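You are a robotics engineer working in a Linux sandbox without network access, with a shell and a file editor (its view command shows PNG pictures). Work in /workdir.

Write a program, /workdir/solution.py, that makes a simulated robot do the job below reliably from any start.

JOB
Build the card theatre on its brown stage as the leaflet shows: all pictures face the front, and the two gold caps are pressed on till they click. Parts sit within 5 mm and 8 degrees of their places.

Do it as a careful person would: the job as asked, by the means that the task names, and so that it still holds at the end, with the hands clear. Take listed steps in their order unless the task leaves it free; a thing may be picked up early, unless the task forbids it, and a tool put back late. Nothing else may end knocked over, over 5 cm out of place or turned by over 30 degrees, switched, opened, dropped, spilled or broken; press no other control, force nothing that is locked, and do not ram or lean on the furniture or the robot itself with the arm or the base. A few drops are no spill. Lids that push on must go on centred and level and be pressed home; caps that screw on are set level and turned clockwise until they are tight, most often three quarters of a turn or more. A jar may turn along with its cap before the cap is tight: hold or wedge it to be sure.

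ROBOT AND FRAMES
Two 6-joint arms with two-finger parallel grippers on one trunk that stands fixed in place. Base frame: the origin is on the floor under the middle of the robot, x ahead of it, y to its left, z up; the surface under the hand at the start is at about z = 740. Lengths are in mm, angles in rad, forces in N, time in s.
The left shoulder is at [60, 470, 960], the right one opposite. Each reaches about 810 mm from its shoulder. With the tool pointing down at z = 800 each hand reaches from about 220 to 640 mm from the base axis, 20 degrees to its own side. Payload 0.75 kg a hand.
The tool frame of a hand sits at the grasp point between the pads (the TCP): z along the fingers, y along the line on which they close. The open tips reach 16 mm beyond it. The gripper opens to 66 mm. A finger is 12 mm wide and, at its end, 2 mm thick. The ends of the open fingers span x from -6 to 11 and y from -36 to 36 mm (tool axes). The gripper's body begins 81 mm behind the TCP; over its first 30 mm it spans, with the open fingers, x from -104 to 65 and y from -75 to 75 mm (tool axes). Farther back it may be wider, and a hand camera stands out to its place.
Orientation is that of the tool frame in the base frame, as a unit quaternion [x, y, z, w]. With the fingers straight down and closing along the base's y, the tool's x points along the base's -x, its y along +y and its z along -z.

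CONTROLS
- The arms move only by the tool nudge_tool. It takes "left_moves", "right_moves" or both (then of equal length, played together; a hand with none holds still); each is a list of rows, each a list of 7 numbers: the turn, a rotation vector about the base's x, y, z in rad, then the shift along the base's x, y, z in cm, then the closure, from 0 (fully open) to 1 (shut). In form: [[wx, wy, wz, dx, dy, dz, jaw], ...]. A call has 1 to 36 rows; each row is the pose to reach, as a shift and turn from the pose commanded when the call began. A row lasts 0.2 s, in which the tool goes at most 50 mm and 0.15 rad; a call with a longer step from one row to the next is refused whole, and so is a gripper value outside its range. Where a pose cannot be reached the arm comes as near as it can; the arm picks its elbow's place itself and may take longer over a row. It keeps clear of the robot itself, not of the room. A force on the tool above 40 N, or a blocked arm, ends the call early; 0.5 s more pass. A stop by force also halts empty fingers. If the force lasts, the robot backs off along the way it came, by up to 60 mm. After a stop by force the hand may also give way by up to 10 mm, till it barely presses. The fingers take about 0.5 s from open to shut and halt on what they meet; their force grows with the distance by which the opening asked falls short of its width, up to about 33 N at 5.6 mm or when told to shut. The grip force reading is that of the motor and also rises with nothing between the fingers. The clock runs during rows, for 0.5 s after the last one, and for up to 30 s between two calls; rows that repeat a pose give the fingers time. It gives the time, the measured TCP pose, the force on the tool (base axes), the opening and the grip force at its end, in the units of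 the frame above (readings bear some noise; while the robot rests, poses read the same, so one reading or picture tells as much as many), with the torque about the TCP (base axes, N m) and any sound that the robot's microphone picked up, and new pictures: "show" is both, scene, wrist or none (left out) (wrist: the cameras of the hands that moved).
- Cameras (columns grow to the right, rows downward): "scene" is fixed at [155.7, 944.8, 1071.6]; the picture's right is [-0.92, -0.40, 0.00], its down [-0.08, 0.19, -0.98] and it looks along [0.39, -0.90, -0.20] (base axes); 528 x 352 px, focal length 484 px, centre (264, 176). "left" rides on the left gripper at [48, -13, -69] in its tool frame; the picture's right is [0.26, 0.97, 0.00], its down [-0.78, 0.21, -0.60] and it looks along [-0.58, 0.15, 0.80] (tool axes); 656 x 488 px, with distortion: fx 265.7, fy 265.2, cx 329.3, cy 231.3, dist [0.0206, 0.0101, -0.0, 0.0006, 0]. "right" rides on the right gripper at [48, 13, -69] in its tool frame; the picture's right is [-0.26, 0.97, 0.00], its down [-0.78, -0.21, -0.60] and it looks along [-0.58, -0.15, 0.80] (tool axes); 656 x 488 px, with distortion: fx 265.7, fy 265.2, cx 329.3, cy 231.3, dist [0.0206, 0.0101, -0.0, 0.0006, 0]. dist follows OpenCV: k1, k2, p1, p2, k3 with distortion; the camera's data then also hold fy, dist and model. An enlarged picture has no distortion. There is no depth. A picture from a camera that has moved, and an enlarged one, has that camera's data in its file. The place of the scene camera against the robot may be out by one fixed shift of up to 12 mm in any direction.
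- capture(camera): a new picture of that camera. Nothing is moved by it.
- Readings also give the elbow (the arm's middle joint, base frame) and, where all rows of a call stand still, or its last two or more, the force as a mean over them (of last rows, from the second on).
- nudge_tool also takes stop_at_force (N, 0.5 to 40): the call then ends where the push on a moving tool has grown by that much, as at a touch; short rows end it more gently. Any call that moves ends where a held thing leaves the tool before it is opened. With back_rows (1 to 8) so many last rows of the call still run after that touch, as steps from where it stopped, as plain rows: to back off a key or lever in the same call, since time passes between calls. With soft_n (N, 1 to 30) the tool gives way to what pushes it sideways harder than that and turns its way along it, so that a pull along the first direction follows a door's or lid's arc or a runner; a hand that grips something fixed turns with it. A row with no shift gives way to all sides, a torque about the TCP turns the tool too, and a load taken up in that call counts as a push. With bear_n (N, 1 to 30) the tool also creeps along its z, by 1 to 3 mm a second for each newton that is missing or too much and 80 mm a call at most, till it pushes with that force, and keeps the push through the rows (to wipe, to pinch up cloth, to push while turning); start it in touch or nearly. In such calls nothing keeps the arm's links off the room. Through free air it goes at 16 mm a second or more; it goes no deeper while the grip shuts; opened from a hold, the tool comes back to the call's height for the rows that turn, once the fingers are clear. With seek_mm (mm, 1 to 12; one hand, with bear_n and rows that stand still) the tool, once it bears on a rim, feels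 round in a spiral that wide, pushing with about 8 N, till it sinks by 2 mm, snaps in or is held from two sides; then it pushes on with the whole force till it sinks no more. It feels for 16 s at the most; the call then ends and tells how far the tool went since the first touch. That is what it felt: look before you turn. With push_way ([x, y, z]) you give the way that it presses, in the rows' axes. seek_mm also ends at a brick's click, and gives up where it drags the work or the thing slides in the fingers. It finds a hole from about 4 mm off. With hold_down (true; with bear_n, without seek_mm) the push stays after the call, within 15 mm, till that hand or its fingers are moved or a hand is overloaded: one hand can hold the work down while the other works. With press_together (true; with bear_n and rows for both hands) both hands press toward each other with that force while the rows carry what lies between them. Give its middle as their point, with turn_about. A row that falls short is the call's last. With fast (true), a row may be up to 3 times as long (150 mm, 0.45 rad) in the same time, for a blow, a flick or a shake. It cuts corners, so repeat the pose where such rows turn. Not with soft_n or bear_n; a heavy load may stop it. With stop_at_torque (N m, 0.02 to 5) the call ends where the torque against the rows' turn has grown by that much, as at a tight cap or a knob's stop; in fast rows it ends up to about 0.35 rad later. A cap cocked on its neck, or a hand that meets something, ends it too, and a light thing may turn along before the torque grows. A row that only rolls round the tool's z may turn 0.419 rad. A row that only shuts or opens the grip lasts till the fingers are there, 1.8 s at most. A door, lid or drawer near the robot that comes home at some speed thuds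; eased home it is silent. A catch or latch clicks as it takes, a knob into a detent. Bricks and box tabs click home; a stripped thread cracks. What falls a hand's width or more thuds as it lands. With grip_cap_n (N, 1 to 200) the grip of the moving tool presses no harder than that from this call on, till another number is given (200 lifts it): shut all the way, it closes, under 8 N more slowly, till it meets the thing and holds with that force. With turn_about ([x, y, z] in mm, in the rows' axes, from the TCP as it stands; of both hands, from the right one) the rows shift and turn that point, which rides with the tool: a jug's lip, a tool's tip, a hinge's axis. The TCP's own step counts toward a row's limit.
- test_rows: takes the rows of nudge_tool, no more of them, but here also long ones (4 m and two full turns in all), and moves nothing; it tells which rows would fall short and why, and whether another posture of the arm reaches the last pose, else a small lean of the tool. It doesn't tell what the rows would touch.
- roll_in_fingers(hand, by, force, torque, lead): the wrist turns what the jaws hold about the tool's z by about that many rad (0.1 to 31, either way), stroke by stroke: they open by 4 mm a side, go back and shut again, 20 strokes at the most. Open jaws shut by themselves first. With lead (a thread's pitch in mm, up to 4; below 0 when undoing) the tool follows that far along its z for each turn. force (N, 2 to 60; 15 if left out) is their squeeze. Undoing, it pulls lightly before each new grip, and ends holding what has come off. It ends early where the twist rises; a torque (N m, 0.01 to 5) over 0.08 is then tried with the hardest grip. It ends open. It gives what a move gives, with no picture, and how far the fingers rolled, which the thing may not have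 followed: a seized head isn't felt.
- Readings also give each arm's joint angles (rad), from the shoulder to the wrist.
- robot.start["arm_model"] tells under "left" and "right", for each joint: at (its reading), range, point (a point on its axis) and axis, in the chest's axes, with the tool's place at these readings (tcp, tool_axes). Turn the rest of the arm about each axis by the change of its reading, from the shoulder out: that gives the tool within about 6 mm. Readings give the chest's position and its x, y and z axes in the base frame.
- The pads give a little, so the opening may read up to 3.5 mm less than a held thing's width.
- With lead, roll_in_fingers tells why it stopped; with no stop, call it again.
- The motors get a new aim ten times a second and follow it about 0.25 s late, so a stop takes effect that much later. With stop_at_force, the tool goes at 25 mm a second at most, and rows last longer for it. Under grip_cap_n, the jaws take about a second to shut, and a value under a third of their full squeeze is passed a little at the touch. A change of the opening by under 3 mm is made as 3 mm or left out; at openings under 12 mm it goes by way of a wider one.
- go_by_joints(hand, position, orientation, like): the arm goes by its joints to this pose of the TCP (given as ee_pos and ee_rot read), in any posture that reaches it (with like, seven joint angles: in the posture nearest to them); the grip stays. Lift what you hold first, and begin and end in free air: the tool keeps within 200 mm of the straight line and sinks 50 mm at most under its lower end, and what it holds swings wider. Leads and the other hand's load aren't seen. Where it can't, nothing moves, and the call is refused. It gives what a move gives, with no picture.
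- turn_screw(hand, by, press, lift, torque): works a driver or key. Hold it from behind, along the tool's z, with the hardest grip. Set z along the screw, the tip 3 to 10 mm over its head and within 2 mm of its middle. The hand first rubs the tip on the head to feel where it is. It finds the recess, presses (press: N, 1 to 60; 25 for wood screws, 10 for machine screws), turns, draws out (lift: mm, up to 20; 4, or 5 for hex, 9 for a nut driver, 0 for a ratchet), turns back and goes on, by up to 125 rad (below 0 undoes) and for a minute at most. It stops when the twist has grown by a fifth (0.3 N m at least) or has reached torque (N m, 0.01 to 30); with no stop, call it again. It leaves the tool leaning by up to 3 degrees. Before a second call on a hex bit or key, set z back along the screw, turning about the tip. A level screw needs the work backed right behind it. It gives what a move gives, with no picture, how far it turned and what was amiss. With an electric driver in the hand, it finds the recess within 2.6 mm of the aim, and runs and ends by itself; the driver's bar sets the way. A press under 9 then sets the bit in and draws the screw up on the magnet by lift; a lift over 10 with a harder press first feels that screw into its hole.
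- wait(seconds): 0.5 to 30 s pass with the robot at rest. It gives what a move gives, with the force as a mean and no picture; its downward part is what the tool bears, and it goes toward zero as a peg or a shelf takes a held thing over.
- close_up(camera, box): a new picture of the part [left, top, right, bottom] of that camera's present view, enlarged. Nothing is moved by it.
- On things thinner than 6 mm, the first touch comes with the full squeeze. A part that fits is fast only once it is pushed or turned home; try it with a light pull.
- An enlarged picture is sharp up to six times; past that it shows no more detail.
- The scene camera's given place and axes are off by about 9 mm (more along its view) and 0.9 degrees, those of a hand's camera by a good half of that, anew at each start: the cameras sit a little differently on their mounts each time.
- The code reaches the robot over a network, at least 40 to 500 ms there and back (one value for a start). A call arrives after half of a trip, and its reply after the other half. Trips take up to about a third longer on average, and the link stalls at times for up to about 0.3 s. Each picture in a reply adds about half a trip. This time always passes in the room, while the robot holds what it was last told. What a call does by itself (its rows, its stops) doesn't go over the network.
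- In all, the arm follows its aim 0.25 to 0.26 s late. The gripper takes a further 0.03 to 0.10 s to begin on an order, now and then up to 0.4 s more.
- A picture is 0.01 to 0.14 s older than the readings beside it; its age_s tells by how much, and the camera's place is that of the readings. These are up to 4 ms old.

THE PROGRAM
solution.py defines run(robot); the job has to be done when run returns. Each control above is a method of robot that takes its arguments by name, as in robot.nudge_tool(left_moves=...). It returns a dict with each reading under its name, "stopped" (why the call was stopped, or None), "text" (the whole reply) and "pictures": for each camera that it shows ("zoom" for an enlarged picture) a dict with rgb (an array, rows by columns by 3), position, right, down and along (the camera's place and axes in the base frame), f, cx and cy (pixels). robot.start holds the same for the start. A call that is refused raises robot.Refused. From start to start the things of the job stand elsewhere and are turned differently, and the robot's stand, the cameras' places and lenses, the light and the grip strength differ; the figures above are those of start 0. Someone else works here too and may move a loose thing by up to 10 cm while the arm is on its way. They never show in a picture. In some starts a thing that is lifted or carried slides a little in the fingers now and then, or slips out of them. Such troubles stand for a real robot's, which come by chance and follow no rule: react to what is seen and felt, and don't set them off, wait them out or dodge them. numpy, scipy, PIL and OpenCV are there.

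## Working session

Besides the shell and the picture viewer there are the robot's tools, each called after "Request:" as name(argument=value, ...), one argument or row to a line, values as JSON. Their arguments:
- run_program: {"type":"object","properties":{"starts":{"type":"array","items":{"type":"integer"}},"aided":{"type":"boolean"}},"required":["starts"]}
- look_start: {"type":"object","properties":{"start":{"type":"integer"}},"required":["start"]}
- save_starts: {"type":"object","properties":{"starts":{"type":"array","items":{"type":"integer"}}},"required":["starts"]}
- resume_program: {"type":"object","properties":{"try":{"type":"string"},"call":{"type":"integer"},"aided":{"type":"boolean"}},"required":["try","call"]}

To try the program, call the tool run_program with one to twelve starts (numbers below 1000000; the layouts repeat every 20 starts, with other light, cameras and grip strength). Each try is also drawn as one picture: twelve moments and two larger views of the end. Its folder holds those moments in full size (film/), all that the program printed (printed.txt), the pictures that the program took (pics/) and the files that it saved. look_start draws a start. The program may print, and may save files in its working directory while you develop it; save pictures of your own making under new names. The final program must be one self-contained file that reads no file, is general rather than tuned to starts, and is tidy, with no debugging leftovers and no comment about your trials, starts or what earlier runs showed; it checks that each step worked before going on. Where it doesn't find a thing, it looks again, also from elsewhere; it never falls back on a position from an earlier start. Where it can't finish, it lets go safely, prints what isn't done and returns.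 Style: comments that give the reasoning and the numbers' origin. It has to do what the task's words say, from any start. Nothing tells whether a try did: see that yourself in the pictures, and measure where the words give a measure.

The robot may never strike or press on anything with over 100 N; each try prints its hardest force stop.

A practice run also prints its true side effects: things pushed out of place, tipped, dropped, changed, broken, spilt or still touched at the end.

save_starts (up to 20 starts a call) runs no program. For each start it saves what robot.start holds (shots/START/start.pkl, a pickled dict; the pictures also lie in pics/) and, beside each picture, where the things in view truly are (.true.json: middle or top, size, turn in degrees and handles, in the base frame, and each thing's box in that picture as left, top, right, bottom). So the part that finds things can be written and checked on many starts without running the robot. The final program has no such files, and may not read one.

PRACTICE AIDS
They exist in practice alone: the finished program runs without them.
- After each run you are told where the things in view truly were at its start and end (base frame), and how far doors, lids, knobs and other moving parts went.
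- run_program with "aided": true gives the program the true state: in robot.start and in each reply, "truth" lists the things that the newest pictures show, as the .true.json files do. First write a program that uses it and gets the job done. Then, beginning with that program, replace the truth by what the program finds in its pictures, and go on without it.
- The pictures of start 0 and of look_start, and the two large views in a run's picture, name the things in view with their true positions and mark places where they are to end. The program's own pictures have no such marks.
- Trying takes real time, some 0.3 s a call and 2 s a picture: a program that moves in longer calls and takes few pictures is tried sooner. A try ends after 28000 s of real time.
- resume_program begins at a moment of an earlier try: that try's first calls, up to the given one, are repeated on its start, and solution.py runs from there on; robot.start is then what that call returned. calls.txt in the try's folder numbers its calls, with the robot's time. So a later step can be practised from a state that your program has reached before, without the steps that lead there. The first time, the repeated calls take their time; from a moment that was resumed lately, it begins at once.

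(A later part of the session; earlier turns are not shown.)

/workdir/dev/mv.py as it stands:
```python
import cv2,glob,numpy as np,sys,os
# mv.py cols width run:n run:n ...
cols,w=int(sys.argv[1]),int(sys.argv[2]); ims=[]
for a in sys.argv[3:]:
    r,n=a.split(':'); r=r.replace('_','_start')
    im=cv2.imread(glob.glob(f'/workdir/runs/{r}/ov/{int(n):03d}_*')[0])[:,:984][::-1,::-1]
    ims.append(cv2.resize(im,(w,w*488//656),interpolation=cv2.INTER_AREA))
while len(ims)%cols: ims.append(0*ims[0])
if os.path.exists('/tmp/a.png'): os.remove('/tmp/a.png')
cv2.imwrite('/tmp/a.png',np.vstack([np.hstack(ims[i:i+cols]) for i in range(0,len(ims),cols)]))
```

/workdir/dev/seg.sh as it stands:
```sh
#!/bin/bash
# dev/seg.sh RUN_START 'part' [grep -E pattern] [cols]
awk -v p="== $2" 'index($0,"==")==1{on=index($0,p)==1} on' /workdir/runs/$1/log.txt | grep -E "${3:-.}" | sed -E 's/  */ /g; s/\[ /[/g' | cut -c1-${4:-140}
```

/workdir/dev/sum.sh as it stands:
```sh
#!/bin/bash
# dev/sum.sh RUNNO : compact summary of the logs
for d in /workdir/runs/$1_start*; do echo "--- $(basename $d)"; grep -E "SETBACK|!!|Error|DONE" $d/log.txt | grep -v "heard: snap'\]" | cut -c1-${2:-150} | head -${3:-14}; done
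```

Request:
run_program(
  starts=[103,112,75,142,126,119,121,130],
)

```text
start 103: the program ran to its end; ended at 1201 s after 810 calls; force stops 0; side effects: none; picture: runs/066_start103/film.png
truly, at the start (base frame, mm): blue waves card middle [490.0, 352.0, 775.0], turned -90.0 degrees; teal waves card middle [490.0, -177.0, 779.0], turned -90.0 degrees; duck figure middle [490.0, 240.0, 790.0], turned -90.0 degrees; frog figure middle [490.0, -257.0, 787.0], turned -90.0 degrees; reeds card middle [545.0, 247.0, 800.0], turned -90.0 degrees; reeds card middle [545.0, -177.0, 800.0], turned -90.0 degrees; blossom tree middle [543.0, 347.0, 808.0], turned -90.0 degrees; autumn tree middle [544.0, -277.0, 808.0], turned -90.0 degrees; backdrop middle [708.0, 307.0, 827.0], turned -90.0 degrees; curtain arch middle [713.0, -237.0, 827.0], turned -90.0 degrees; roof rail middle [600.0, 307.0, 773.0], turned -90.0 degrees; roof rail middle [600.0, -237.0, 773.0], turned -90.0 degrees; purple bunting card middle [655.0, 307.0, 779.0], turned -90.0 degrees; cream bunting card middle [655.0, -237.0, 779.0], turned -90.0 degrees; footlight cap middle [475.0, 119.0, 765.0], turned -90.0 degrees; footlight cap middle [475.0, -49.0, 765.0], turned -90.0 degrees
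truly, at the end (base frame, mm): blue waves card middle [588.0, 36.0, 776.0], turned -90.0 degrees; teal waves card middle [651.0, 36.0, 780.0], turned -90.0 degrees; duck figure middle [609.0, 55.0, 791.0], turned -90.0 degrees; frog figure middle [609.0, 6.0, 788.0], turned -90.0 degrees; boat figure middle [672.0, 28.0, 798.0], turned -90.0 degrees; reeds card middle [630.0, 93.0, 801.0], turned -90.0 degrees; reeds card middle [629.0, -23.0, 801.0], turned -90.0 degrees; blossom tree middle [672.0, 86.0, 809.0], turned -90.0 degrees; autumn tree middle [672.0, -23.0, 809.0], turned -90.0 degrees; backdrop middle [693.0, 35.0, 828.0], turned -90.0 degrees; curtain arch middle [568.0, 35.0, 828.0], turned -90.0 degrees; roof rail middle [630.0, 113.0, 891.0], turned 0.0 degrees; roof rail middle [630.0, -43.0, 891.0], turned 180.0 degrees; purple bunting card middle [651.0, 35.0, 892.0], turned -90.0 degrees; cream bunting card middle [610.0, 36.0, 892.0], turned -90.0 degrees; footlight cap middle [540.0, 70.0, 776.0], turned -90.0 degrees
The theatre is built.

start 112: the program ran to its end; ended at 1370 s after 974 calls; force stops 0; side effects: none; picture: runs/066_start112/film.png
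truly, at the start (base frame, mm): blue waves card middle [490.0, 352.0, 775.0], turned -90.0 degrees; teal waves card middle [490.0, -177.0, 779.0], turned -90.0 degrees; duck figure middle [490.0, 239.0, 790.0], turned -90.0 degrees; frog figure middle [490.0, -257.0, 787.0], turned -90.0 degrees; boat figure middle [490.0, -317.0, 797.0], turned -90.0 degrees; reeds card middle [545.0, 247.0, 800.0], turned -90.0 degrees; reeds card middle [545.0, -177.0, 800.0], turned -90.0 degrees; blossom tree middle [543.0, 347.0, 808.0], turned -90.0 degrees; autumn tree middle [543.0, -277.0, 808.0], turned -90.0 degrees; backdrop middle [708.0, 307.0, 827.0], turned -90.0 degrees; curtain arch middle [713.0, -237.0, 827.0], turned -90.0 degrees; roof rail middle [600.0, 307.0, 773.0], turned -90.0 degrees; roof rail middle [600.0, -237.0, 773.0], turned -90.0 degrees; purple bunting card middle [655.0, 307.0, 779.0], turned -90.0 degrees; cream bunting card middle [655.0, -237.0, 779.0], turned -90.0 degrees; footlight cap middle [460.0, 75.0, 765.0], turned -153.0 degrees
truly, at the end (base frame, mm): blue waves card middle [588.0, 35.0, 776.0], turned -90.0 degrees; teal waves card middle [651.0, 35.0, 780.0], turned -90.0 degrees; duck figure middle [609.0, 55.0, 791.0], turned -90.0 degrees; frog figure middle [609.0, 5.0, 788.0], turned -90.0 degrees; boat figure middle [670.0, 27.0, 798.0], turned -90.0 degrees; reeds card middle [630.0, 93.0, 801.0], turned -90.0 degrees; reeds card middle [632.0, -22.0, 801.0], turned -90.0 degrees; blossom tree middle [670.0, 86.0, 809.0], turned -90.0 degrees; autumn tree middle [670.0, -23.0, 809.0], turned -90.0 degrees; backdrop middle [693.0, 37.0, 828.0], turned -90.0 degrees; curtain arch middle [567.0, 36.0, 828.0], turned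 -90.0 degrees; roof rail middle [630.0, 115.0, 891.0], turned 0.0 degrees; roof rail middle [630.0, -42.0, 891.0], turned -180.0 degrees; purple bunting card middle [651.0, 37.0, 892.0], turned -90.0 degrees; cream bunting card middle [609.0, 35.0, 892.0], turned -90.0 degrees; footlight cap middle [540.0, 71.0, 776.0], turned -152.0 degrees
Trying again: the right rail has shifted in the fingers
The theatre is built.

start 75: the program ran to its end; ended at 1229 s after 796 calls; force stops 0; side effects: none; picture: runs/066_start75/film.png
truly, at the start (base frame, mm): blue waves card middle [440.0, 352.0, 775.0], turned -90.0 degrees; teal waves card middle [440.0, -177.0, 779.0], turned -90.0 degrees; duck figure middle [440.0, 240.0, 790.0], turned -90.0 degrees; frog figure middle [440.0, -257.0, 787.0], turned -90.0 degrees; boat figure middle [440.0, -317.0, 797.0], turned -90.0 degrees; reeds card middle [495.0, 247.0, 800.0], turned -90.0 degrees; reeds card middle [495.0, -177.0, 800.0], turned -90.0 degrees; blossom tree middle [493.0, 347.0, 808.0], turned -90.0 degrees; autumn tree middle [494.0, -277.0, 808.0], turned -90.0 degrees; backdrop middle [658.0, 307.0, 827.0], turned -90.0 degrees; curtain arch middle [663.0, -237.0, 827.0], turned -90.0 degrees; roof rail middle [550.0, 307.0, 773.0], turned -90.0 degrees; roof rail middle [550.0, -237.0, 773.0], turned -90.0 degrees; purple bunting card middle [605.0, 307.0, 779.0], turned -90.0 degrees; cream bunting card middle [605.0, -237.0, 779.0], turned -90.0 degrees; footlight cap middle [425.0, 119.0, 765.0], turned -90.0 degrees
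truly, at the end (base frame, mm): blue waves card middle [538.0, 35.0, 776.0], turned -89.0 degrees; teal waves card middle [601.0, 37.0, 780.0], turned -89.0 degrees; duck figure middle [560.0, 55.0, 792.0], turned -89.0 degrees; frog figure middle [559.0, 5.0, 788.0], turned -89.0 degrees; boat figure middle [622.0, 29.0, 798.0], turned -89.0 degrees; reeds card middle [579.0, 93.0, 801.0], turned -89.0 degrees; reeds card middle [580.0, -22.0, 801.0], turned -89.0 degrees; blossom tree middle [623.0, 87.0, 809.0], turned -89.0 degrees; autumn tree middle [623.0, -26.0, 809.0], turned -89.0 degrees; backdrop middle [643.0, 36.0, 828.0], turned -89.0 degrees; curtain arch middle [517.0, 34.0, 828.0], turned -89.0 degrees; roof rail middle [579.0, 113.0, 891.0], turned 1.0 degrees; roof rail middle [581.0, -43.0, 891.0], turned -179.0 degrees; purple bunting card middle [601.0, 36.0, 892.0], turned -89.0 degrees; cream bunting card middle [559.0, 35.0, 892.0], turned -89.0 degrees; footlight cap middle [489.0, 69.0, 776.0], turned -89.0 degrees
Trying again: the backdrop isn't in its place
The theatre is built.

start 142: the program ran to its end; ended at 1386 s after 794 calls; force stops 0; side effects: none; picture: runs/066_start142/film.png
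truly, at the start (base frame, mm): blue waves card middle [490.0, 252.0, 775.0], turned -90.0 degrees; teal waves card middle [490.0, -277.0, 779.0], turned -90.0 degrees; duck figure middle [490.0, 140.0, 790.0], turned -90.0 degrees; frog figure middle [490.0, -357.0, 787.0], turned -90.0 degrees; boat figure middle [490.0, -417.0, 797.0], turned -90.0 degrees; reeds card middle [545.0, 147.0, 800.0], turned -90.0 degrees; reeds card middle [545.0, -277.0, 800.0], turned -90.0 degrees; blossom tree middle [543.0, 247.0, 808.0], turned -90.0 degrees; autumn tree middle [544.0, -377.0, 808.0], turned -90.0 degrees; backdrop middle [708.0, 207.0, 827.0], turned -90.0 degrees; curtain arch middle [713.0, -337.0, 827.0], turned -90.0 degrees; roof rail middle [600.0, 207.0, 773.0], turned -90.0 degrees; roof rail middle [600.0, -337.0, 773.0], turned -90.0 degrees; purple bunting card middle [655.0, 207.0, 779.0], turned -90.0 degrees; cream bunting card middle [655.0, -337.0, 779.0], turned -90.0 degrees; footlight cap middle [460.0, 27.0, 765.0], turned 95.0 degrees
truly, at the end (base frame, mm): blue waves card middle [589.0, -63.0, 776.0], turned -90.0 degrees; teal waves card middle [652.0, -64.0, 780.0], turned -90.0 degrees; duck figure middle [610.0, -44.0, 791.0], turned -90.0 degrees; frog figure middle [610.0, -94.0, 788.0], turned -90.0 degrees; boat figure middle [672.0, -72.0, 798.0], turned -90.0 degrees; reeds card middle [631.0, -6.0, 801.0], turned -90.0 degrees; reeds card middle [630.0, -122.0, 801.0], turned -90.0 degrees; blossom tree middle [674.0, -14.0, 809.0], turned -90.0 degrees; autumn tree middle [674.0, -123.0, 809.0], turned -90.0 degrees; backdrop middle [694.0, -64.0, 828.0], turned -90.0 degrees; curtain arch middle [568.0, -64.0,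 828.0], turned -90.0 degrees; roof rail middle [631.0, 14.0, 891.0], turned 0.0 degrees; roof rail middle [630.0, -141.0, 891.0], turned -180.0 degrees; purple bunting card middle [652.0, -64.0, 892.0], turned -90.0 degrees; cream bunting card middle [610.0, -65.0, 892.0], turned -91.0 degrees; footlight cap middle [541.0, -29.0, 776.0], turned 92.0 degrees
Trying again: the cream bunting has shifted in the fingers
The theatre is built.

start 126: the program ran to its end; ended at 1176 s after 707 calls; force stops 0; side effects: none; picture: runs/066_start126/film.png
truly, at the start (base frame, mm): blue waves card middle [390.0, 302.0, 775.0], turned -90.0 degrees; teal waves card middle [390.0, -227.0, 779.0], turned -90.0 degrees; duck figure middle [390.0, 190.0, 790.0], turned -90.0 degrees; frog figure middle [390.0, -307.0, 787.0], turned -90.0 degrees; boat figure middle [390.0, -367.0, 797.0], turned -90.0 degrees; reeds card middle [445.0, 197.0, 800.0], turned -90.0 degrees; reeds card middle [445.0, -227.0, 800.0], turned -90.0 degrees; blossom tree middle [443.0, 297.0, 808.0], turned -90.0 degrees; autumn tree middle [444.0, -327.0, 808.0], turned -90.0 degrees; backdrop middle [608.0, 257.0, 827.0], turned -90.0 degrees; curtain arch middle [613.0, -287.0, 827.0], turned -90.0 degrees; roof rail middle [500.0, 257.0, 773.0], turned -90.0 degrees; roof rail middle [500.0, -287.0, 773.0], turned -90.0 degrees; purple bunting card middle [555.0, 257.0, 779.0], turned -90.0 degrees; cream bunting card middle [555.0, -287.0, 779.0], turned -90.0 degrees; footlight cap middle [375.0, 69.0, 765.0], turned -90.0 degrees
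truly, at the end (base frame, mm): blue waves card middle [489.0, -16.0, 776.0], turned -90.0 degrees; teal waves card middle [552.0, -15.0, 780.0], turned -90.0 degrees; duck figure middle [510.0, 4.0, 791.0], turned -90.0 degrees; frog figure middle [510.0, -45.0, 788.0], turned -90.0 degrees; boat figure middle [573.0, -22.0, 798.0], turned -90.0 degrees; reeds card middle [531.0, 42.0, 801.0], turned -90.0 degrees; reeds card middle [531.0, -73.0, 801.0], turned -90.0 degrees; blossom tree middle [573.0, 35.0, 809.0], turned -90.0 degrees; autumn tree middle [573.0, -73.0, 809.0], turned -90.0 degrees; backdrop middle [594.0, -15.0, 828.0], turned -90.0 degrees; curtain arch middle [468.0, -15.0, 828.0], turned -90.0 degrees; roof rail middle [531.0, 63.0, 891.0], turned 0.0 degrees; roof rail middle [531.0, -93.0, 891.0], turned -180.0 degrees; purple bunting card middle [552.0, -15.0, 892.0], turned -90.0 degrees; cream bunting card middle [510.0, -16.0, 892.0], turned -90.0 degrees; footlight cap middle [441.0, 20.0, 776.0], turned -109.0 degrees
Trying again: the cream bunting has shifted in the fingers
The theatre is built.

start 119: the program ran to its end; ended at 987 s after 721 calls; force stops 0; side effects: none; picture: runs/066_start119/film.png
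truly, at the start (base frame, mm): blue waves card middle [290.0, 202.0, 775.0], turned -90.0 degrees; teal waves card middle [290.0, -327.0, 779.0], turned -90.0 degrees; duck figure middle [290.0, 89.0, 790.0], turned -90.0 degrees; frog figure middle [290.0, -407.0, 787.0], turned -90.0 degrees; boat figure middle [290.0, -467.0, 797.0], turned -90.0 degrees; reeds card middle [345.0, 97.0, 800.0], turned -90.0 degrees; reeds card middle [345.0, -327.0, 800.0], turned -90.0 degrees; blossom tree middle [343.0, 197.0, 808.0], turned -90.0 degrees; autumn tree middle [343.0, -427.0, 808.0], turned -90.0 degrees; backdrop middle [508.0, 157.0, 827.0], turned -90.0 degrees; curtain arch middle [513.0, -387.0, 827.0], turned -90.0 degrees; roof rail middle [400.0, 157.0, 773.0], turned -90.0 degrees; roof rail middle [400.0, -387.0, 773.0], turned -90.0 degrees; purple bunting card middle [455.0, 157.0, 779.0], turned -90.0 degrees; cream bunting card middle [455.0, -387.0, 779.0], turned -90.0 degrees; footlight cap middle [275.0, -31.0, 765.0], turned -90.0 degrees
truly, at the end (base frame, mm): blue waves card middle [389.0, -115.0, 776.0], turned -90.0 degrees; teal waves card middle [452.0, -115.0, 780.0], turned -90.0 degrees; duck figure middle [410.0, -94.0, 791.0], turned -90.0 degrees; frog figure middle [410.0, -144.0, 788.0], turned -90.0 degrees; boat figure middle [473.0, -122.0, 798.0], turned -90.0 degrees; reeds card middle [431.0, -56.0, 801.0], turned -91.0 degrees; reeds card middle [431.0, -172.0, 801.0], turned -90.0 degrees; blossom tree middle [471.0, -65.0, 809.0], turned -90.0 degrees; autumn tree middle [475.0, -172.0, 809.0], turned -90.0 degrees; backdrop middle [494.0, -114.0, 828.0], turned -90.0 degrees; curtain arch middle [368.0, -113.0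, 828.0], turned -90.0 degrees; roof rail middle [431.0, -36.0, 891.0], turned 0.0 degrees; roof rail middle [431.0, -192.0, 891.0], turned 180.0 degrees; purple bunting card middle [452.0, -114.0, 892.0], turned -90.0 degrees; cream bunting card middle [410.0, -113.0, 892.0], turned -90.0 degrees; footlight cap middle [341.0, -79.0, 776.0], turned -89.0 degrees
The theatre is built.

start 121: the program ran to its end; ended at 1226 s after 710 calls; force stops 0; side effects: none; picture: runs/066_start121/film.png
truly, at the start (base frame, mm): blue waves card middle [340.0, 202.0, 775.0], turned -90.0 degrees; teal waves card middle [340.0, -327.0, 779.0], turned -90.0 degrees; duck figure middle [340.0, 89.0, 790.0], turned -90.0 degrees; frog figure middle [340.0, -407.0, 787.0], turned -90.0 degrees; boat figure middle [340.0, -467.0, 797.0], turned -90.0 degrees; reeds card middle [395.0, 97.0, 800.0], turned -90.0 degrees; reeds card middle [395.0, -327.0, 800.0], turned -90.0 degrees; blossom tree middle [393.0, 197.0, 808.0], turned -90.0 degrees; autumn tree middle [393.0, -427.0, 808.0], turned -90.0 degrees; backdrop middle [558.0, 157.0, 827.0], turned -90.0 degrees; curtain arch middle [563.0, -387.0, 827.0], turned -90.0 degrees; roof rail middle [450.0, 157.0, 773.0], turned -90.0 degrees; roof rail middle [450.0, -387.0, 773.0], turned -90.0 degrees; purple bunting card middle [505.0, 157.0, 779.0], turned -90.0 degrees; cream bunting card middle [505.0, -387.0, 779.0], turned -90.0 degrees; footlight cap middle [309.0, -85.0, 765.0], turned -170.0 degrees
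truly, at the end (base frame, mm): blue waves card middle [439.0, -115.0, 776.0], turned -90.0 degrees; teal waves card middle [502.0, -115.0, 780.0], turned -90.0 degrees; duck figure middle [460.0, -95.0, 791.0], turned -90.0 degrees; frog figure middle [459.0, -145.0, 788.0], turned -91.0 degrees; boat figure middle [523.0, -124.0, 798.0], turned -91.0 degrees; reeds card middle [481.0, -57.0, 801.0], turned -90.0 degrees; reeds card middle [480.0, -174.0, 801.0], turned -90.0 degrees; blossom tree middle [523.0, -66.0, 809.0], turned -90.0 degrees; autumn tree middle [520.0, -173.0, 809.0], turned -90.0 degrees; backdrop middle [543.0, -115.0, 828.0], turned -90.0 degrees; curtain arch middle [417.0, -115.0, 828.0], turned -90.0 degrees; roof rail middle [481.0, -38.0, 891.0], turned 0.0 degrees; roof rail middle [480.0, -193.0, 891.0], turned 180.0 degrees; purple bunting card middle [501.0, -116.0, 892.0], turned -90.0 degrees; cream bunting card middle [460.0, -115.0, 892.0], turned -90.0 degrees; footlight cap middle [391.0, -80.0, 776.0], turned -164.0 degrees
The theatre is built.

start 130: the program ran to its end; ended at 1210 s after 769 calls; force stops 0; side effects: none; picture: runs/066_start130/film.png
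truly, at the start (base frame, mm): blue waves card middle [390.0, 402.0, 775.0], turned -90.0 degrees; teal waves card middle [390.0, -127.0, 779.0], turned -90.0 degrees; duck figure middle [390.0, 290.0, 790.0], turned -90.0 degrees; frog figure middle [390.0, -207.0, 787.0], turned -90.0 degrees; boat figure middle [390.0, -267.0, 797.0], turned -90.0 degrees; reeds card middle [445.0, 297.0, 800.0], turned -90.0 degrees; reeds card middle [445.0, -127.0, 800.0], turned -90.0 degrees; blossom tree middle [443.0, 397.0, 808.0], turned -90.0 degrees; autumn tree middle [444.0, -227.0, 808.0], turned -90.0 degrees; backdrop middle [608.0, 357.0, 827.0], turned -90.0 degrees; curtain arch middle [613.0, -187.0, 827.0], turned -90.0 degrees; roof rail middle [500.0, 357.0, 773.0], turned -90.0 degrees; roof rail middle [500.0, -187.0, 773.0], turned -90.0 degrees; purple bunting card middle [555.0, 357.0, 779.0], turned -90.0 degrees; cream bunting card middle [555.0, -187.0, 779.0], turned -90.0 degrees; footlight cap middle [375.0, 169.0, 765.0], turned -90.0 degrees
truly, at the end (base frame, mm): blue waves card middle [489.0, 85.0, 776.0], turned -90.0 degrees; teal waves card middle [552.0, 84.0, 780.0], turned -90.0 degrees; duck figure middle [510.0, 104.0, 791.0], turned -89.0 degrees; frog figure middle [510.0, 55.0, 788.0], turned -91.0 degrees; boat figure middle [573.0, 76.0, 798.0], turned -90.0 degrees; reeds card middle [531.0, 26.0, 801.0], turned -90.0 degrees; blossom tree middle [573.0, 134.0, 809.0], turned -90.0 degrees; autumn tree middle [573.0, 27.0, 809.0], turned -90.0 degrees; backdrop middle [594.0, 85.0, 828.0], turned -90.0 degrees; curtain arch middle [468.0, 85.0, 828.0], turned -90.0 degrees; roof rail middle [530.0, 163.0, 891.0],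 turned 0.0 degrees; roof rail middle [531.0, 7.0, 891.0], turned -180.0 degrees; purple bunting card middle [551.0, 84.0, 892.0], turned -90.0 degrees; cream bunting card middle [509.0, 85.0, 892.0], turned -90.0 degrees; footlight cap middle [441.0, 119.0, 776.0], turned -90.0 degrees; footlight cap middle [441.0, 49.0, 776.0], turned -134.0 degrees
The theatre is built.
```

```bash
cd /workdir && ls runs/066_start75 | head -30 | tr '\n' ' '; echo; dev/sum.sh 066; dev/seg.sh 066_start75 'backdrop' '' 170 | head -90
```

```text
calls.txt ck_0036_right_cap.pkl ck_0066_left_cap.pkl ck_0101_blue_waves.pkl ck_0142_teal_waves.pkl ck_0189_boat.pkl ck_0242_frog.pkl ck_0278_duck.pkl ck_0318_left_reeds.pkl ck_0356_right_reeds.pkl ck_0392_autumn_tree.pkl ck_0424_blossom_tree.pkl ck_0465_backdrop.pkl ck_0574_arch.pkl ck_0613_right_rail.pkl ck_0670_left_rail.pkl ck_0711_purple_bunting.pkl ck_0750_cream_bunting.pkl ck_0788_roof.pkl film film.png log.txt ov pics printed.txt solution.py 
--- 066_start103
DONE
--- 066_start112
SETBACK the right rail has shifted in the fingers c671 review < slide_in < build < persist < run < run < <module> < _run_code < _run_module_as_ma
DONE
--- 066_start119
DONE
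--- 066_start121
DONE
--- 066_start126
SETBACK the cream bunting has shifted in the fingers c658 review < carry < build < persist < run < run < <module> < _run_code < _run_module_as_main
DONE
--- 066_start130
DONE
--- 066_start142
SETBACK the cream bunting has shifted in the fingers c757 review < carry < build < persist < run < run < <module> < _run_code < _run_module_as_main
DONE
--- 066_start75
SETBACK the backdrop isn't in its place c526 check < build < persist < run < run < <module> < _run_code < _run_module_as_main
DONE
== backdrop l t48 (27,116) a5 L12 c465 t691 real991
 loc l OK f266 n1 542 0.75 [-0.1 -0.3 0.2 0. 0. 0. ] 
 stand backdrop #84 338 0.93 [-0.8 -0.4 0.2 -0.3 -2.3 0.1]
 jaw l 29.0 [0.7 -0.1 1.1 -0.3 -0.3 0.1] c470 t704 gap 29.0 F [9.0, 0.0, -2.7]
 steer l True 0 [-0.8 0.2 -0. 0.1 0.1 0.4] s588 c471 t708 gap 29.0 F [-15.1, -0.6, 0.4]
 steer l False 4 [-2.2 -0.2 -3.5 -0.1 0.6 0.1] s587 c476 t714 gap 29.0 F [-7.7, -0.7, 1.4]
 jaw l 0 [-0.5 -0. -1. -0. 0.1 -0.2] c477 t715 gap 1.8 F [-14.1, -0.1, 0.5]
 ^ [-1.8 27. 117.9] g1.8 s591 [2 0 -6]
 ^ [0.4 27. 122.3] g1.8 s591 [6 1 -5]
 jaw r 66.0 [0.3 0.4 0.4 0. -0.1 -0. ] c485 t743 gap 65.8 F [-3.7, -6.3, -0.7]
 loc r OK f266 n1 495 0.77 [-0.6 -0.2 0.7 -0. -0. 0.1] 
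 stage [(291, 0.72), (199, 0.84)] [0.46, 0.52, 0.04]
 loc r FAIL f667 n1 0 0.00 [0. 0. 0. 0. 0. 0.] 
 held #85 641 0.88 chg [10.3 -0.2 5.2 0.1 0.2 -0.6] off [2.3 2.5 98.7 3.3 2.5 99. ] rot [-0. -17.5 0.4] c489 t746 gap 1.8 F [-10.3, 5.2, -2.2]
 steer l True 1 [-1.1 -1. 15.4 -1.2 -1. 15.6] [-0.9 -0.8 -0.5 -0.1 0.1 -0. ] s590 c491 t751 gap 1.8 F [-14.7, 6.9, -1.4]
 loc r OK f736 n1 238 0.87 [0.5 0.1 -0.9 -0. -0. -0.1] 
 loc l OK f266 n1 403 0.81 [0. 0.3 -0.2 -0. -0. -0. ] 
 held #86 489 0.95 chg [0.1 0.1 1.5 -0.2 0. 0.2] off [0.8 -0.4 5.8 0.3 -0.4 5.4] rot [0.2 -12.5 -0.2] c495 t753 gap 1.8 F [-15.1, 6.6, -1.2]
 steer l True 5 [-1.5 0.5 4.3 -1.4 0.5 4.5] [0.2 -0.1 1.3 -0.1 -0.2 0. ] s590 c500 t760 gap 1.8 F [-15.8, 6.7, -0.2]
 > lower [-1. -0.6 -0. ] g1.8 [2 -2 6] 
 > creep [-1. -0.7 0.1] g1.8 [-14 7 1] 
 > creep [-0.3 0.1 -2.2] g1.8 [-8 4 0] 
 > creep [0.1 0.8 -3.9] g1.8 [-8 4 1] 
 loc r OK f736 n1 211 0.84 [0.1 -0.1 0. 0. -0. -0. ] 
 loc l OK f266 n1 393 0.80 [-0.2 -0.1 0.2 -0. -0. 0. ] 
 held #87 464 0.95 chg [-0.1 -0. 0. -0.1 0.3 0.2] off [0.3 1.2 -3.2 0.5 1.2 -4.4] rot [0.5 -12.4 0.1] c507 t766 gap 1.8 F [-7.2, 3.4, 2.1]
 > relax [1.3 0.3 -4.6] g1.8 [9 -6 1] 
 > open_t [-26.3 25. 116.8] g65.5 [-11 5 0] 
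 jaw l 66 [-0.4 0. 0.3 0. 0.1 -0.2] c509 t770 gap 65.5 F [-11.4, 5.3, -0.2]
 > go_str [-25.5 25.6 123. ] g65.5 [18 -7 -3] 
 loc r OK f792 n1 155 0.86 [0. 0.2 0. -0. 0. 0. ] 
 BUILT backdrop #88 499 0.95 [0.5 0.8 9.2 0.2 -13.8 -0. ] c512
 jaw r 66.0 [0.4 0.2 -0.1 0.1 -0. 0.1] c515 t780 gap 65.8 F [-5.5, -6.5, -1.2]
 loc r OK f266 n1 416 0.76 [-0.7 -0.2 1. 0. 0. 0.1] 
 stage [(273, 0.74), (143, 0.8)] [0.47, 0.52, 0.05]
 loc r OK f761 n1 144 0.82 [0.5 0.3 -0.6 0.1 0. 0.1] 
 BUILT backdrop #89 483 0.94 [0.1 1.4 9.6 0.4 -13.7 0.1] c519
 jaw r 66.0 [-0.1 0.4 0.4 -0.1 0.2 0.2] c522 t788 gap 65.8 F [-10.2, -8.1, -2.6]
 loc r OK f266 n1 515 0.81 [0.2 -0.4 0.2 0.1 0.1 -0.1] 
 stage [(258, 0.77), (268, 0.85)] [0.46, 0.7, 0.02]
 loc r OK f796 n1 230 0.87 [-0.1 0. -0. 0. 0. 0. ] 
 BUILT backdrop #90 423 0.96 [0.1 1.2 9.5 0.4 -13.6 0.1] c526
SETBACK the backdrop isn't in its place c526 check < build < persist < run < run < <module> < _run_code < _run_module_as_main
 jaw l 65.5 [-0. 0. 0.1 -0. -0. 0. ] c529 t795 gap 65.5 F [0.2, 0.7, -1.3]
 jaw r 65.8 [0. -0. 0.4 0. 0. -0. ] c533 t798 gap 65.8 F [-6.0, -4.6, -3.7]
== backdrop l t64 (75,111) a0 L5 c534 t799 real1145
 loc l OK f266 n1 314 0.79 [0. 0.1 -0. -0. 0. -0. ] 
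 stand backdrop #91 219 0.89 [0.4 -1.6 -0.1 -0.1 -0. -0.3]
 jaw l 15.0 [-0.4 -0.6 -0.2 0.3 -0.2 -0.4] c539 t808 gap 15.0 F [-6.7, 2.1, 1.5]
 steer l True 0 [0.6 -0.5 1.3 -0.2 -0.3 0.1] s566 c540 t812 gap 15.0 F [-11.8, 3.4, 1.2]
 steer l False 4 [0.5 1.5 -3. 0.1 0.3 0.5] s565 c545 t818 gap 15.4 F [5.6, -1.0, 2.1]
 jaw l 0 [2.7 2.1 0.2 -0.1 0.1 0.6] c546 t820 gap 2.1 F [-2.7, 2.4, 1.5]
 ^ [-24.9 76.4 113.2] g1.8 s564 [4 -1 -6]
 ^ [-25.7 75.6 114.5] g1.4 s563 [16 -6 -5]
 ^ [-24.7 75.4 115.9] g1.8 s563 [1 -3 -8]
 jaw r 66.0 [0.4 -0.3 0.4 -0.1 -0. -0.1] c553 t833 gap 65.8 F [-7.6, -9.3, -3.3]
 loc r OK f266 n1 553 0.73 [0. -0.1 0.5 -0. 0. -0. ] 
 stage [(360, 0.8), (271, 0.92)] [-0.07, 0.12, 0.68]
 loc r FAIL f648 n1 0 0.00 [0. 0. 0. 0. 0. 0.] 
 held #92 746 0.96 chg [8.2 -0.6 -0.8 -0.5 1.1 -0.7] off [1.2 5.9 106.2 2.1 6. 103. ] rot [1.3 -9.7 0.2] c557 t836 gap 1.4 F [-12.6, 2.9, -0.7]
 steer l True 1 [0.8 -0.9 16.7 1.2 -0.9 17. ] [0.3 -0.7 0.6 -0.1 -0.2 0.1] s588 c559 t842 gap 1.4 F [-7.9, 0.6, 1.7]
 loc r OK f745 n1 316 0.83 [0. 0.1 -0.8 0. 0. -0. ] 
 loc l OK f266 n1 231 0.70 [-0.6 0.1 0.2 0. -0.1 -0.1] 
 held #93 538 0.90 chg [1.2 0.6 0.8 -0.4 0.2 0.2] off [0.9 -0.3 6.5 0.5 -0.3 5.6] rot [0.4 -5.7 -0.2] c563 t845 gap 1.4 F [-15.9, 4.7, 1.5]
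 steer l True 2 [-1.5 0.3 3.5 -1.2 0.3 4.1] [0.6 0. 0.4 -0.2 0.1 0.1] s590 c565 t848 gap 1.4 F [1.9, -1.1, -4.8]
 > lower [-1.1 1.4 -5.8] g1.4 [-3 2 3] 
 loc r OK f755 n1 302 0.85 [0.1 0.1 0.1 0. 0. -0. ] 
 loc l OK f266 n1 281 0.75 [0.1 -0.3 -0.3 0. 0. -0.1] 
 held #94 479 0.94 chg [-1.1 0.5 -0.5 0.2 -0.3 -0.3] off [-2.1 0.7 -7.2 -2.1 0.7 -6.4] rot [-0.2 -4.8 0. ] c569 t851 gap 1.4 F [-10.5, 3.0, 2.7]
 > relax [-1.5 0.6 -6.7] g1.4 [-5 2 2] 
 > open_t [-13. 75.4 106.9] g35.3 [-2 2 0] 
 jaw l 35 [0. -0. 0.2 -0.1 -0.1 -0. ] c571 t854 gap 35.3 F [-1.9, 1.6, 0.4]
 > go_str [-12.6 77. 128.7] g35.3 [14 -4 -4] 
 loc r OK f781 n1 290 0.88 [-0. 0.1 -0. -0. -0. 0. ] 
 BUILT backdrop #95 497 0.94 [-1.4 1. 0.1 -0. 1.6 0.3] c574
```

```bash
cd /workdir && dev/seg.sh 066_start126 'cream' '==|held|SETB|\^|stand' 170 | head -30; dev/seg.sh 066_start142 'cream' '==|held|SETB|\^|stand' 170 | head -30; dev/seg.sh 066_start112 'right rail' '==|held|SETB|\^|stand|>' 170 | head -70
```

```text
== cream bunting r t40 (3,24) a0 L0 c635 t1055 real1554
 stand cream bunting #126 256 0.75 [-1.7 0.2 -0.4 -0.1 6.1 -0.1]
 ^ [-1.8 3.3 29.6] g1.7 s484 [12 4 -12]
 ^ [-2.5 4.2 35. ] g1.4 s483 [2 2 -8]
 stand backdrop #128 139 0.95 [0.1 -0.9 -0. -0. -1.8 -0.1]
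 stand arch #129 466 0.99 [0.3 -0.2 0.1 0. -3. -0.1]
 held #130 522 0.95 chg [3.8 0.1 5.4 -0.8 9. 0.1] off [1.9 0.9 31.9 3.7 2.7 55.3] rot [-8.6 0.5 0.6] c658 t1104 gap 1.2 F [1.4, 1.0, 0.9]
SETBACK the cream bunting has shifted in the fingers c658 review < carry < build < persist < run < run < <module> < _run_code < _run_module_as_main
== cream bunting r t49 (1,31) a0 L0 c665 t1112 real1641
 stand backdrop #131 131 0.98 [0.2 -0. 0.1 -0.2 -2.5 0. ]
 stand arch #132 441 1.00 [0.4 0.2 0. -0.1 -2.8 0. ]
 held #133 591 0.98 chg [-0.7 0.7 0.2 -0.1 0.1 0.1] off [0.7 -0.2 33.9 0.4 -0.2 34.4] rot [-0.2 0.1 -0.1] c672 t1122 gap 1.2 F [7.2, 5.2, -1.0]
 held #134 569 0.99 chg [-0.3 0.1 -0.2 -0.1 -0.2 -0.1] off [-0.4 0.3 6.2 0.3 0.3 5.8] rot [0.1 -0.1 0.3] c677 t1127 gap 1.2 F [1.6, 2.2, 2.4]
 held #136 515 0.99 chg [0.6 0.1 -0.1 0. 0.2 0.1] off [0.9 -0.9 -5.1 -0.2 -0.9 -5.4] rot [0.1 -0.1 -0.4] c682 t1132 gap 1.2 F [1.9, 0.7, 2.2]
 stand backdrop #138 54 0.95 [0.2 -0.3 -0.1 0. -1.7 0. ]
 stand arch #139 420 0.96 [0.3 0.3 -0. -0.1 -3. -0. ]
 stand backdrop #140 58 0.98 [0.1 0. 0.2 0.1 -0.5 0. ]
 stand arch #141 369 0.96 [0. 0.4 0. -0.1 -0.3 0.1]
 stand backdrop #142 67 1.00 [0.1 -0.2 0.1 -0. 0.1 0.1]
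 stand arch #143 406 0.95 [-0. 0.4 -0.1 -0.1 -0.1 0.1]
== cream bunting r t40 (-36,25) a0 L7 c733 t1264 real1838
 stand cream bunting #130 278 0.83 [0.8 -0.3 -1.2 0.4 -3.1 0.3]
 ^ [-3.8 -35.9 34. ] g1.8 s589 [16 0 -7]
 ^ [-4.7 -34.9 38. ] g1.6 s589 [-2 3 -7]
 stand backdrop #131 149 0.91 [0. 0.8 0.1 -0.1 0.4 0.1]
 stand arch #132 451 0.99 [0. -0.3 -0. -0. 0.1 0. ]
 held #133 513 0.93 chg [0.7 0.5 -0.4 -0.5 15.9 0.4] off [6.8 -6. 23.8 -2.7 -0.1 65.1] rot [-15.7 -12.1 -1.9] c757 t1322 gap 1.6 F [-9.3, -4.4, -1.4]
SETBACK the cream bunting has shifted in the fingers c757 review < carry < build < persist < run < run < <module> < _run_code < _run_module_as_main
== cream bunting r t56 (-37,25) a0 L0 c764 t1331 real1941
 stand backdrop #134 116 0.95 [-0.1 0.8 0. -0.2 0.6 0.2]
 stand arch #135 464 0.97 [0.2 -0.1 -0.2 -0.1 0. 0.1]
 held #136 569 0.97 chg [-0.3 0. 0.2 0.3 0.2 -0.2] off [1.4 -0.3 34. 0.3 -0.2 34.7] rot [-0.3 -3.4 -0.4] c771 t1343 gap 1.6 F [-12.6, -3.7, -0.4]
 held #137 540 0.95 chg [0.1 0.1 -0.2 -0. 0.1 0.1] off [0.3 -0.2 9.6 0.2 -0.2 9.1] rot [0.2 -0. -0. ] c776 t1349 gap 1.6 F [-10.7, -3.7, 0.2]
 held #138 501 0.99 chg [-0.7 0.4 -0. -0.6 -0.1 0.4] off [-0.1 -0.1 -5. 0.5 -0.1 -5.3] rot [0.1 0.5 0.2] c782 t1356 gap 1.6 F [2.1, 0.5, 3.0]
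 stand backdrop #140 64 0.98 [0.2 0.6 0.1 0. -1. 0. ]
 stand arch #141 418 0.93 [-0. 0.1 -0.2 -0.1 -0.1 0.3]
== right rail r t56 (-3,23) a0 L0 c582 t837 real1232
 stand right rail #99 128 0.96 [0.4 0.1 -0.1 0.3 -2.6 -0.1]
 ^ [-0.4 -2.6 36.7] g1.2 s560 [12 1 -5]
 stand backdrop #100 184 0.96 [-0.1 -0. -0.1 -0.1 -0.1 0.2]
 stand arch None 0 0.00 [0.3 0. 0. 0. -2.5 -0. ]
 held #101 217 0.90 chg [0.5 0. -0.1 -0.1 0.4 0.2] off [1.9 0.5 20.6 1.6 0.5 21.5] rot [0.2 0.4 -0.1] c606 t876 gap 1.2 F [-1.5, -1.2, 1.9]
 held #102 242 0.98 chg [0.3 0.3 0. -0.2 -0.2 -0.2] off [-0.6 0.3 6.8 0. 0.4 6.2] rot [-0.1 -0.2 0.3] c611 t879 gap 1.2 F [1.4, 1.2, 2.7]
 > lower [0.3 -0.5 -9.2] g1.2 [-5 -6 2] 
 held #104 216 0.99 chg [0.5 -0. 0.2 -0. 4.3 0.1] off [0.1 -0.9 -18.3 -0. -0.7 -10.2] rot [0.4 3.7 -0.1] c619 t886 gap 1.2 F [-2.3, -1.2, 6.5]
 stand backdrop #105 166 0.97 [0.2 -1.1 0.1 0.1 -0.6 -0.1]
 stand arch None 0 0.00 [0.3 0. 0. 0. -2.5 -0. ]
 > go_str [-0. 0.4 -13.8] g1.2 [12 14 -2] 
 > creep [-0.3 1. -13.8] g1.2 [5 6 4] 
 > creep [-0.2 0.5 -13.4] g1.2 [-8 -10 1] 
 > creep [-1.3 3. -13.4] g1.2 [2 2 4] 
 > creep [-0.2 3.6 -13.9] g1.2 [3 3 8] 
 held #107 213 0.98 chg [0.2 -0.2 -0.1 0.3 2. 0.1] off [-0.3 1.2 -18.4 -0.2 1.5 -9.2] rot [0.1 4.2 0.1] c637 t902 gap 1.2 F [-0.1, 0.1, 6.6]
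 > go_str [-0.7 1. 10.5] g1.2 [1 0 -5] 
 stand backdrop #108 169 0.98 [0.1 0.2 -0.1 -0.1 -2.7 0. ]
 stand arch None 0 0.00 [0.3 0. 0. 0. -2.5 -0. ]
 held #109 238 0.97 chg [-0.3 0.1 0.3 -0.2 0.1 -0.2] off [-1.7 0.7 7.6 -0.5 1. 16.4] rot [0.1 4. 0.5] c643 t908 gap 1.2 F [0.5, 0.3, -4.6]
 > go_str [-0.7 -1.1 3. ] g1.2 [11 13 -3] 
 > lower [-0.2 0.7 -5.4] g1.2 [1 1 3] 
 held #111 210 0.99 chg [0.8 0.1 -0.3 -0.1 4.8 -0.1] off [-1.2 -1.9 -18.2 -0.4 -1.6 -8.8] rot [-0.1 4.3 0.4] c651 t915 gap 1.2 F [-1.5, -2.2, 6.3]
 stand backdrop #112 153 0.93 [-0.4 -0.9 -0.1 -0.2 -2.2 -0.3]
 stand arch None 0 0.00 [0.3 0. 0. 0. -2.5 -0. ]
 > go_str [-0.7 0.4 -9.5] g1.2 [-9 -10 1] 
 > creep [-0.7 1.8 -13.3] g1.2 [1 1 4] 
 > creep [-0.6 2. -13.5] g1.2 [3 2 5] 
 > creep [-0.6 2. -13.7] g1.2 [4 3 6] 
 > creep [-1.2 2.9 -13.6] g1.2 [2 1 7] 
 held #114 208 0.99 chg [-0.2 -0.1 0.1 0.2 0.9 -0.2] off [-1.8 2.4 -18.1 -0.6 2.7 -9.2] rot [0.1 4.1 0.5] c665 t927 gap 1.2 F [1.7, 0.7, 7.5]
 > go_str [-0.8 2.7 18.3] g1.2 [2 2 -4] 
 stand backdrop #115 174 0.96 [0.1 0.4 -0.1 -0.1 -2.4 -0. ]
 stand arch None 0 0.00 [0.3 0. 0. 0. -2.5 -0. ]
 held #116 225 0.94 chg [0.1 -0.1 0.6 -0.1 0.2 0.4] off [-1.7 1.3 14.7 -1.1 1.6 23.8] rot [0.6 4.1 0.3] c671 t933 gap 1.2 F [2.5, 2.9, -4.5]
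SETBACK the right rail has shifted in the fingers c671 review < slide_in < build < persist < run < run < <module> < _run_code < _run_module_as_ma
== right rail r t69 (-3,26) a0 L0 > l t40 (12,10) a0 L3 > r t48 (-7,12) a0 L0 c678 t939 real1442
 held #117 193 0.99 chg [-0. 0.1 0.1 -0. 0.1 -0.1] off [-105.7 -288.7 -11.1 20.3 -162.2 -11.5] rot [0.5 0.2 90.2] c687 t961 gap 1.2 F [0.2, 0.1, 3.7]
 held #118 216 0.95 chg [-0.8 0.3 1. -0.5 -0.2 0.6] off [-106.9 -287.5 -10.6 19.1 -160.4 -10.7] rot [-0.6 -0.6 90.5] c701 t985 gap 1.6 F [6.4, -6.2, -1.6]
 stand backdrop #119 173 0.95 [0. -0.1 -0.1 -0.1 -2.5 0.1]
 stand arch #120 17 0.23 [-0.1 -0.5 0. 0. 1.6 -0.1]
 held #121 208 0.85 chg [2.6 0.2 1.9 -0.3 3. 0.4] off [0.7 0.9 23.8 0.6 0.9 23.9] rot [0.6 0. -0. ] c715 t1014 gap 1.6 F [-7.6, -8.5, 0.0]
 held #123 246 0.98 chg [0.3 0.2 0.1 0. -0.1 -0.3] off [-0.2 -0.6 5.2 0.4 -0.6 5.3] rot [-0.2 0. 0.3] c720 t1017 gap 1.6 F [2.4, 2.0, 2.5]
 > lower [-0.8 -0.1 -4.7] g1.6 [1 2 4] 
 held #124 225 0.98 chg [0.5 0. -0.3 -0. 2.3 -0.1] off [-0.4 0.4 -13.2 0.1 0.5 -9.5] rot [0. 1.7 0.2] c728 t1025 gap 1.6 F [0.9, 1.6, 7.2]
 stand backdrop #125 168 0.98 [0.1 -0.6 -0.2 -0. -2.7 0.1]
 stand arch #126 21 0.16 [-0.2 0.2 -0. -0. 1.8 0.1]
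 > go_str [0.3 -0.5 -11.3] g1.6 [6 6 -3] 
 > creep [0.4 2.3 -11.6] g1.6 [-1 -1 4] 
 > creep [0.1 1.7 -11.5] g1.6 [-9 -11 3] 
 > creep [-0.8 2.7 -12.5] g1.6 [5 5 7] 
 > creep [-0.4 3. -12.5] g1.6 [1 -1 5] 
 held #128 220 0.98 chg [-0.2 -0. -0.2 0. 2.6 0. ] off [-0.6 2.2 -16.1 -0.1 2.4 -9.2] rot [0.2 3.1 0.2] c746 t1042 gap 1.6 F [0.8, 0.8, 7.4]
 > go_str [-2.6 1.2 9.2] g1.6 [1 1 -5] 
 stand backdrop #129 160 0.89 [-0.2 -0.2 -0. 0. -2.1 -0.5]
 stand arch #130 18 0.12 [-0.2 -0.2 0. -0. 1.8 0.1]
 held #131 241 0.98 chg [0. 0. 0.5 -0.1 0.9 0.1] off [-3.2 -0.6 5.8 -2. -0.2 14.9] rot [0.3 4.1 0.5] c752 t1047 gap 1.6 F [0.7, 1.7, -3.9]
 > go_str [-0.5 0.6 3.9] g1.6 [10 11 -2] 
 > lower [0.2 -0.6 -6.8] g1.6 [-4 -5 2] 
 held #133 224 0.98 chg [0.3 0.2 -0.5 -0.2 0.2 -0.2] off [-0.6 2.7 -9.3 -0.3 2.7 -9.8] rot [0.4 -0.2 0.1] c760 t1054 gap 1.6 F [-2.4, -1.7, 6.0]
 stand backdrop #134 154 0.92 [-0.4 -1.1 -0.1 -0.2 -1.8 -0.3]
 stand arch #135 101 0.67 [-0.3 0.5 -0. 0. 2.7 0. ]
 > go_str [-0.5 0.2 -8.9] g1.6 [10 12 -3] 
 > creep [-0.6 0.2 -9.4] g1.6 [2 2 4] 
 > creep [-0.2 2. -9.2] g1.6 [-10 -12 2] 
 > creep [-0.9 3.7 -9.5] g1.6 [7 7 7] 
 > creep [-0.8 2.9 -9.5] g1.6 [-3 -3 8] 
 held #136 218 0.98 chg [0. -0.2 -0. 0.3 1.3 0. ] off [-0.8 2.3 -9.5 -0.5 2.3 -9.9] rot [0.6 -0.2 0.1] c778 t1071 gap 1.6 F [-0.6, -1.5, 8.0]
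 > go_str [-1. 1.1 13.3] g1.6 [1 0 -4] 
```

```bash
cd /workdir && dev/seg.sh 066_start112 'right rail' '==|held|SETB|\^|stand|BUILT' 150 | tail -22; grep -c "stand arch None" runs/06[46]_start*/log.txt; for d in runs/066_start*; do echo $d $(dev/seg.sh $(basename $d) 'right rail' 'held' | wc -l) $(dev/seg.sh $(basename $d) 'left rail' 'held' | wc -l); done
```

```text
 stand arch #120 17 0.23 [-0.1 -0.5 0. 0. 1.6 -0.1]
 held #121 208 0.85 chg [2.6 0.2 1.9 -0.3 3. 0.4] off [0.7 0.9 23.8 0.6 0.9 23.9] rot [0.6 0. -0. ] c715 t1014 gap 1.6 F [-7.6, -8.5, 0.0]
 held #123 246 0.98 chg [0.3 0.2 0.1 0. -0.1 -0.3] off [-0.2 -0.6 5.2 0.4 -0.6 5.3] rot [-0.2 0. 0.3] c720 t1017 gap 1.6 F [2.4, 2.0, 2.5]
 held #124 225 0.98 chg [0.5 0. -0.3 -0. 2.3 -0.1] off [-0.4 0.4 -13.2 0.1 0.5 -9.5] rot [0. 1.7 0.2] c728 t1025 gap 1.6 F [0.9, 1.6, 7.2]
 stand backdrop #125 168 0.98 [0.1 -0.6 -0.2 -0. -2.7 0.1]
 stand arch #126 21 0.16 [-0.2 0.2 -0. -0. 1.8 0.1]
 held #128 220 0.98 chg [-0.2 -0. -0.2 0. 2.6 0. ] off [-0.6 2.2 -16.1 -0.1 2.4 -9.2] rot [0.2 3.1 0.2] c746 t1042 gap 1.6 F [0.8, 0.8, 7.4]
 stand backdrop #129 160 0.89 [-0.2 -0.2 -0. 0. -2.1 -0.5]
 stand arch #130 18 0.12 [-0.2 -0.2 0. -0. 1.8 0.1]
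 held #131 241 0.98 chg [0. 0. 0.5 -0.1 0.9 0.1] off [-3.2 -0.6 5.8 -2. -0.2 14.9] rot [0.3 4.1 0.5] c752 t1047 gap 1.6 F [0.7, 1.7, -3.9]
 held #133 224 0.98 chg [0.3 0.2 -0.5 -0.2 0.2 -0.2] off [-0.6 2.7 -9.3 -0.3 2.7 -9.8] rot [0.4 -0.2 0.1] c760 t1054 gap 1.6 F [-2.4, -1.7, 6.0]
 stand backdrop #134 154 0.92 [-0.4 -1.1 -0.1 -0.2 -1.8 -0.3]
 stand arch #135 101 0.67 [-0.3 0.5 -0. 0. 2.7 0. ]
 held #136 218 0.98 chg [0. -0.2 -0. 0.3 1.3 0. ] off [-0.8 2.3 -9.5 -0.5 2.3 -9.9] rot [0.6 -0.2 0.1] c778 t1071 gap 1.6 F [-0.6, -1.5, 8.0]
 stand backdrop #137 155 0.84 [-0.2 -0. -0. 0.2 -2.2 -0.4]
 stand arch #138 108 0.66 [-0.3 0.4 -0. -0. 2.7 0. ]
 held #139 239 0.97 chg [-0.4 -0.1 0.5 -0. 0.1 0.2] off [-1.6 2.2 15. -1.3 2.2 14.6] rot [0.9 -0.2 0.1] c784 t1076 gap 1.6 F [1.1, 1.3, -3.8]
 held #141 208 0.97 chg [0.6 0.1 -0.9 -0. 4.9 0. ] off [-0.8 -3. -18.4 0.1 -2.6 -8.8] rot [-0.5 4.4 0.4] c793 t1084 gap 1.6 F [-3.5, -3.8, 6.6]
 stand backdrop #142 150 0.89 [-0.6 -0.5 -0.2 -0.3 -1.8 -0.1]
 stand arch #143 103 0.67 [-0.4 0.2 -0. -0. 2.7 -0.1]
 held #144 194 0.97 chg [-0.2 -0.1 0.1 0.3 -2. 0.1] off [-0.9 2.3 -18.6 -0.1 2.4 -14.3] rot [-0.5 2. 0.3] c807 t1098 gap 1.6 F [1.1, 0.2, 4.4]
 BUILT right rail #146 256 0.92 [-0. 0.9 -0.4 5.7 0.2 0.2] c812
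runs/064_start103/log.txt:0
runs/064_start104/log.txt:0
runs/064_start112/log.txt:0
runs/064_start122/log.txt:0
runs/064_start76/log.txt:0
runs/064_start80/log.txt:0
runs/064_start91/log.txt:0
runs/064_start95/log.txt:1
runs/066_start103/log.txt:0
runs/066_start112/log.txt:5
runs/066_start119/log.txt:0
runs/066_start121/log.txt:0
runs/066_start126/log.txt:0
runs/066_start130/log.txt:0
runs/066_start142/log.txt:1
runs/066_start75/log.txt:0
runs/066_start103 3 3
runs/066_start112 20 3
runs/066_start119 4 3
runs/066_start121 3 3
runs/066_start126 3 3
runs/066_start130 4 3
runs/066_start142 4 3
runs/066_start75 4 3
```

```bash
cd /workdir && python3 dev/mv.py 2 700 066_112:100 066_112:119 066_112:134 066_126:128
```

```text
(no output)
```

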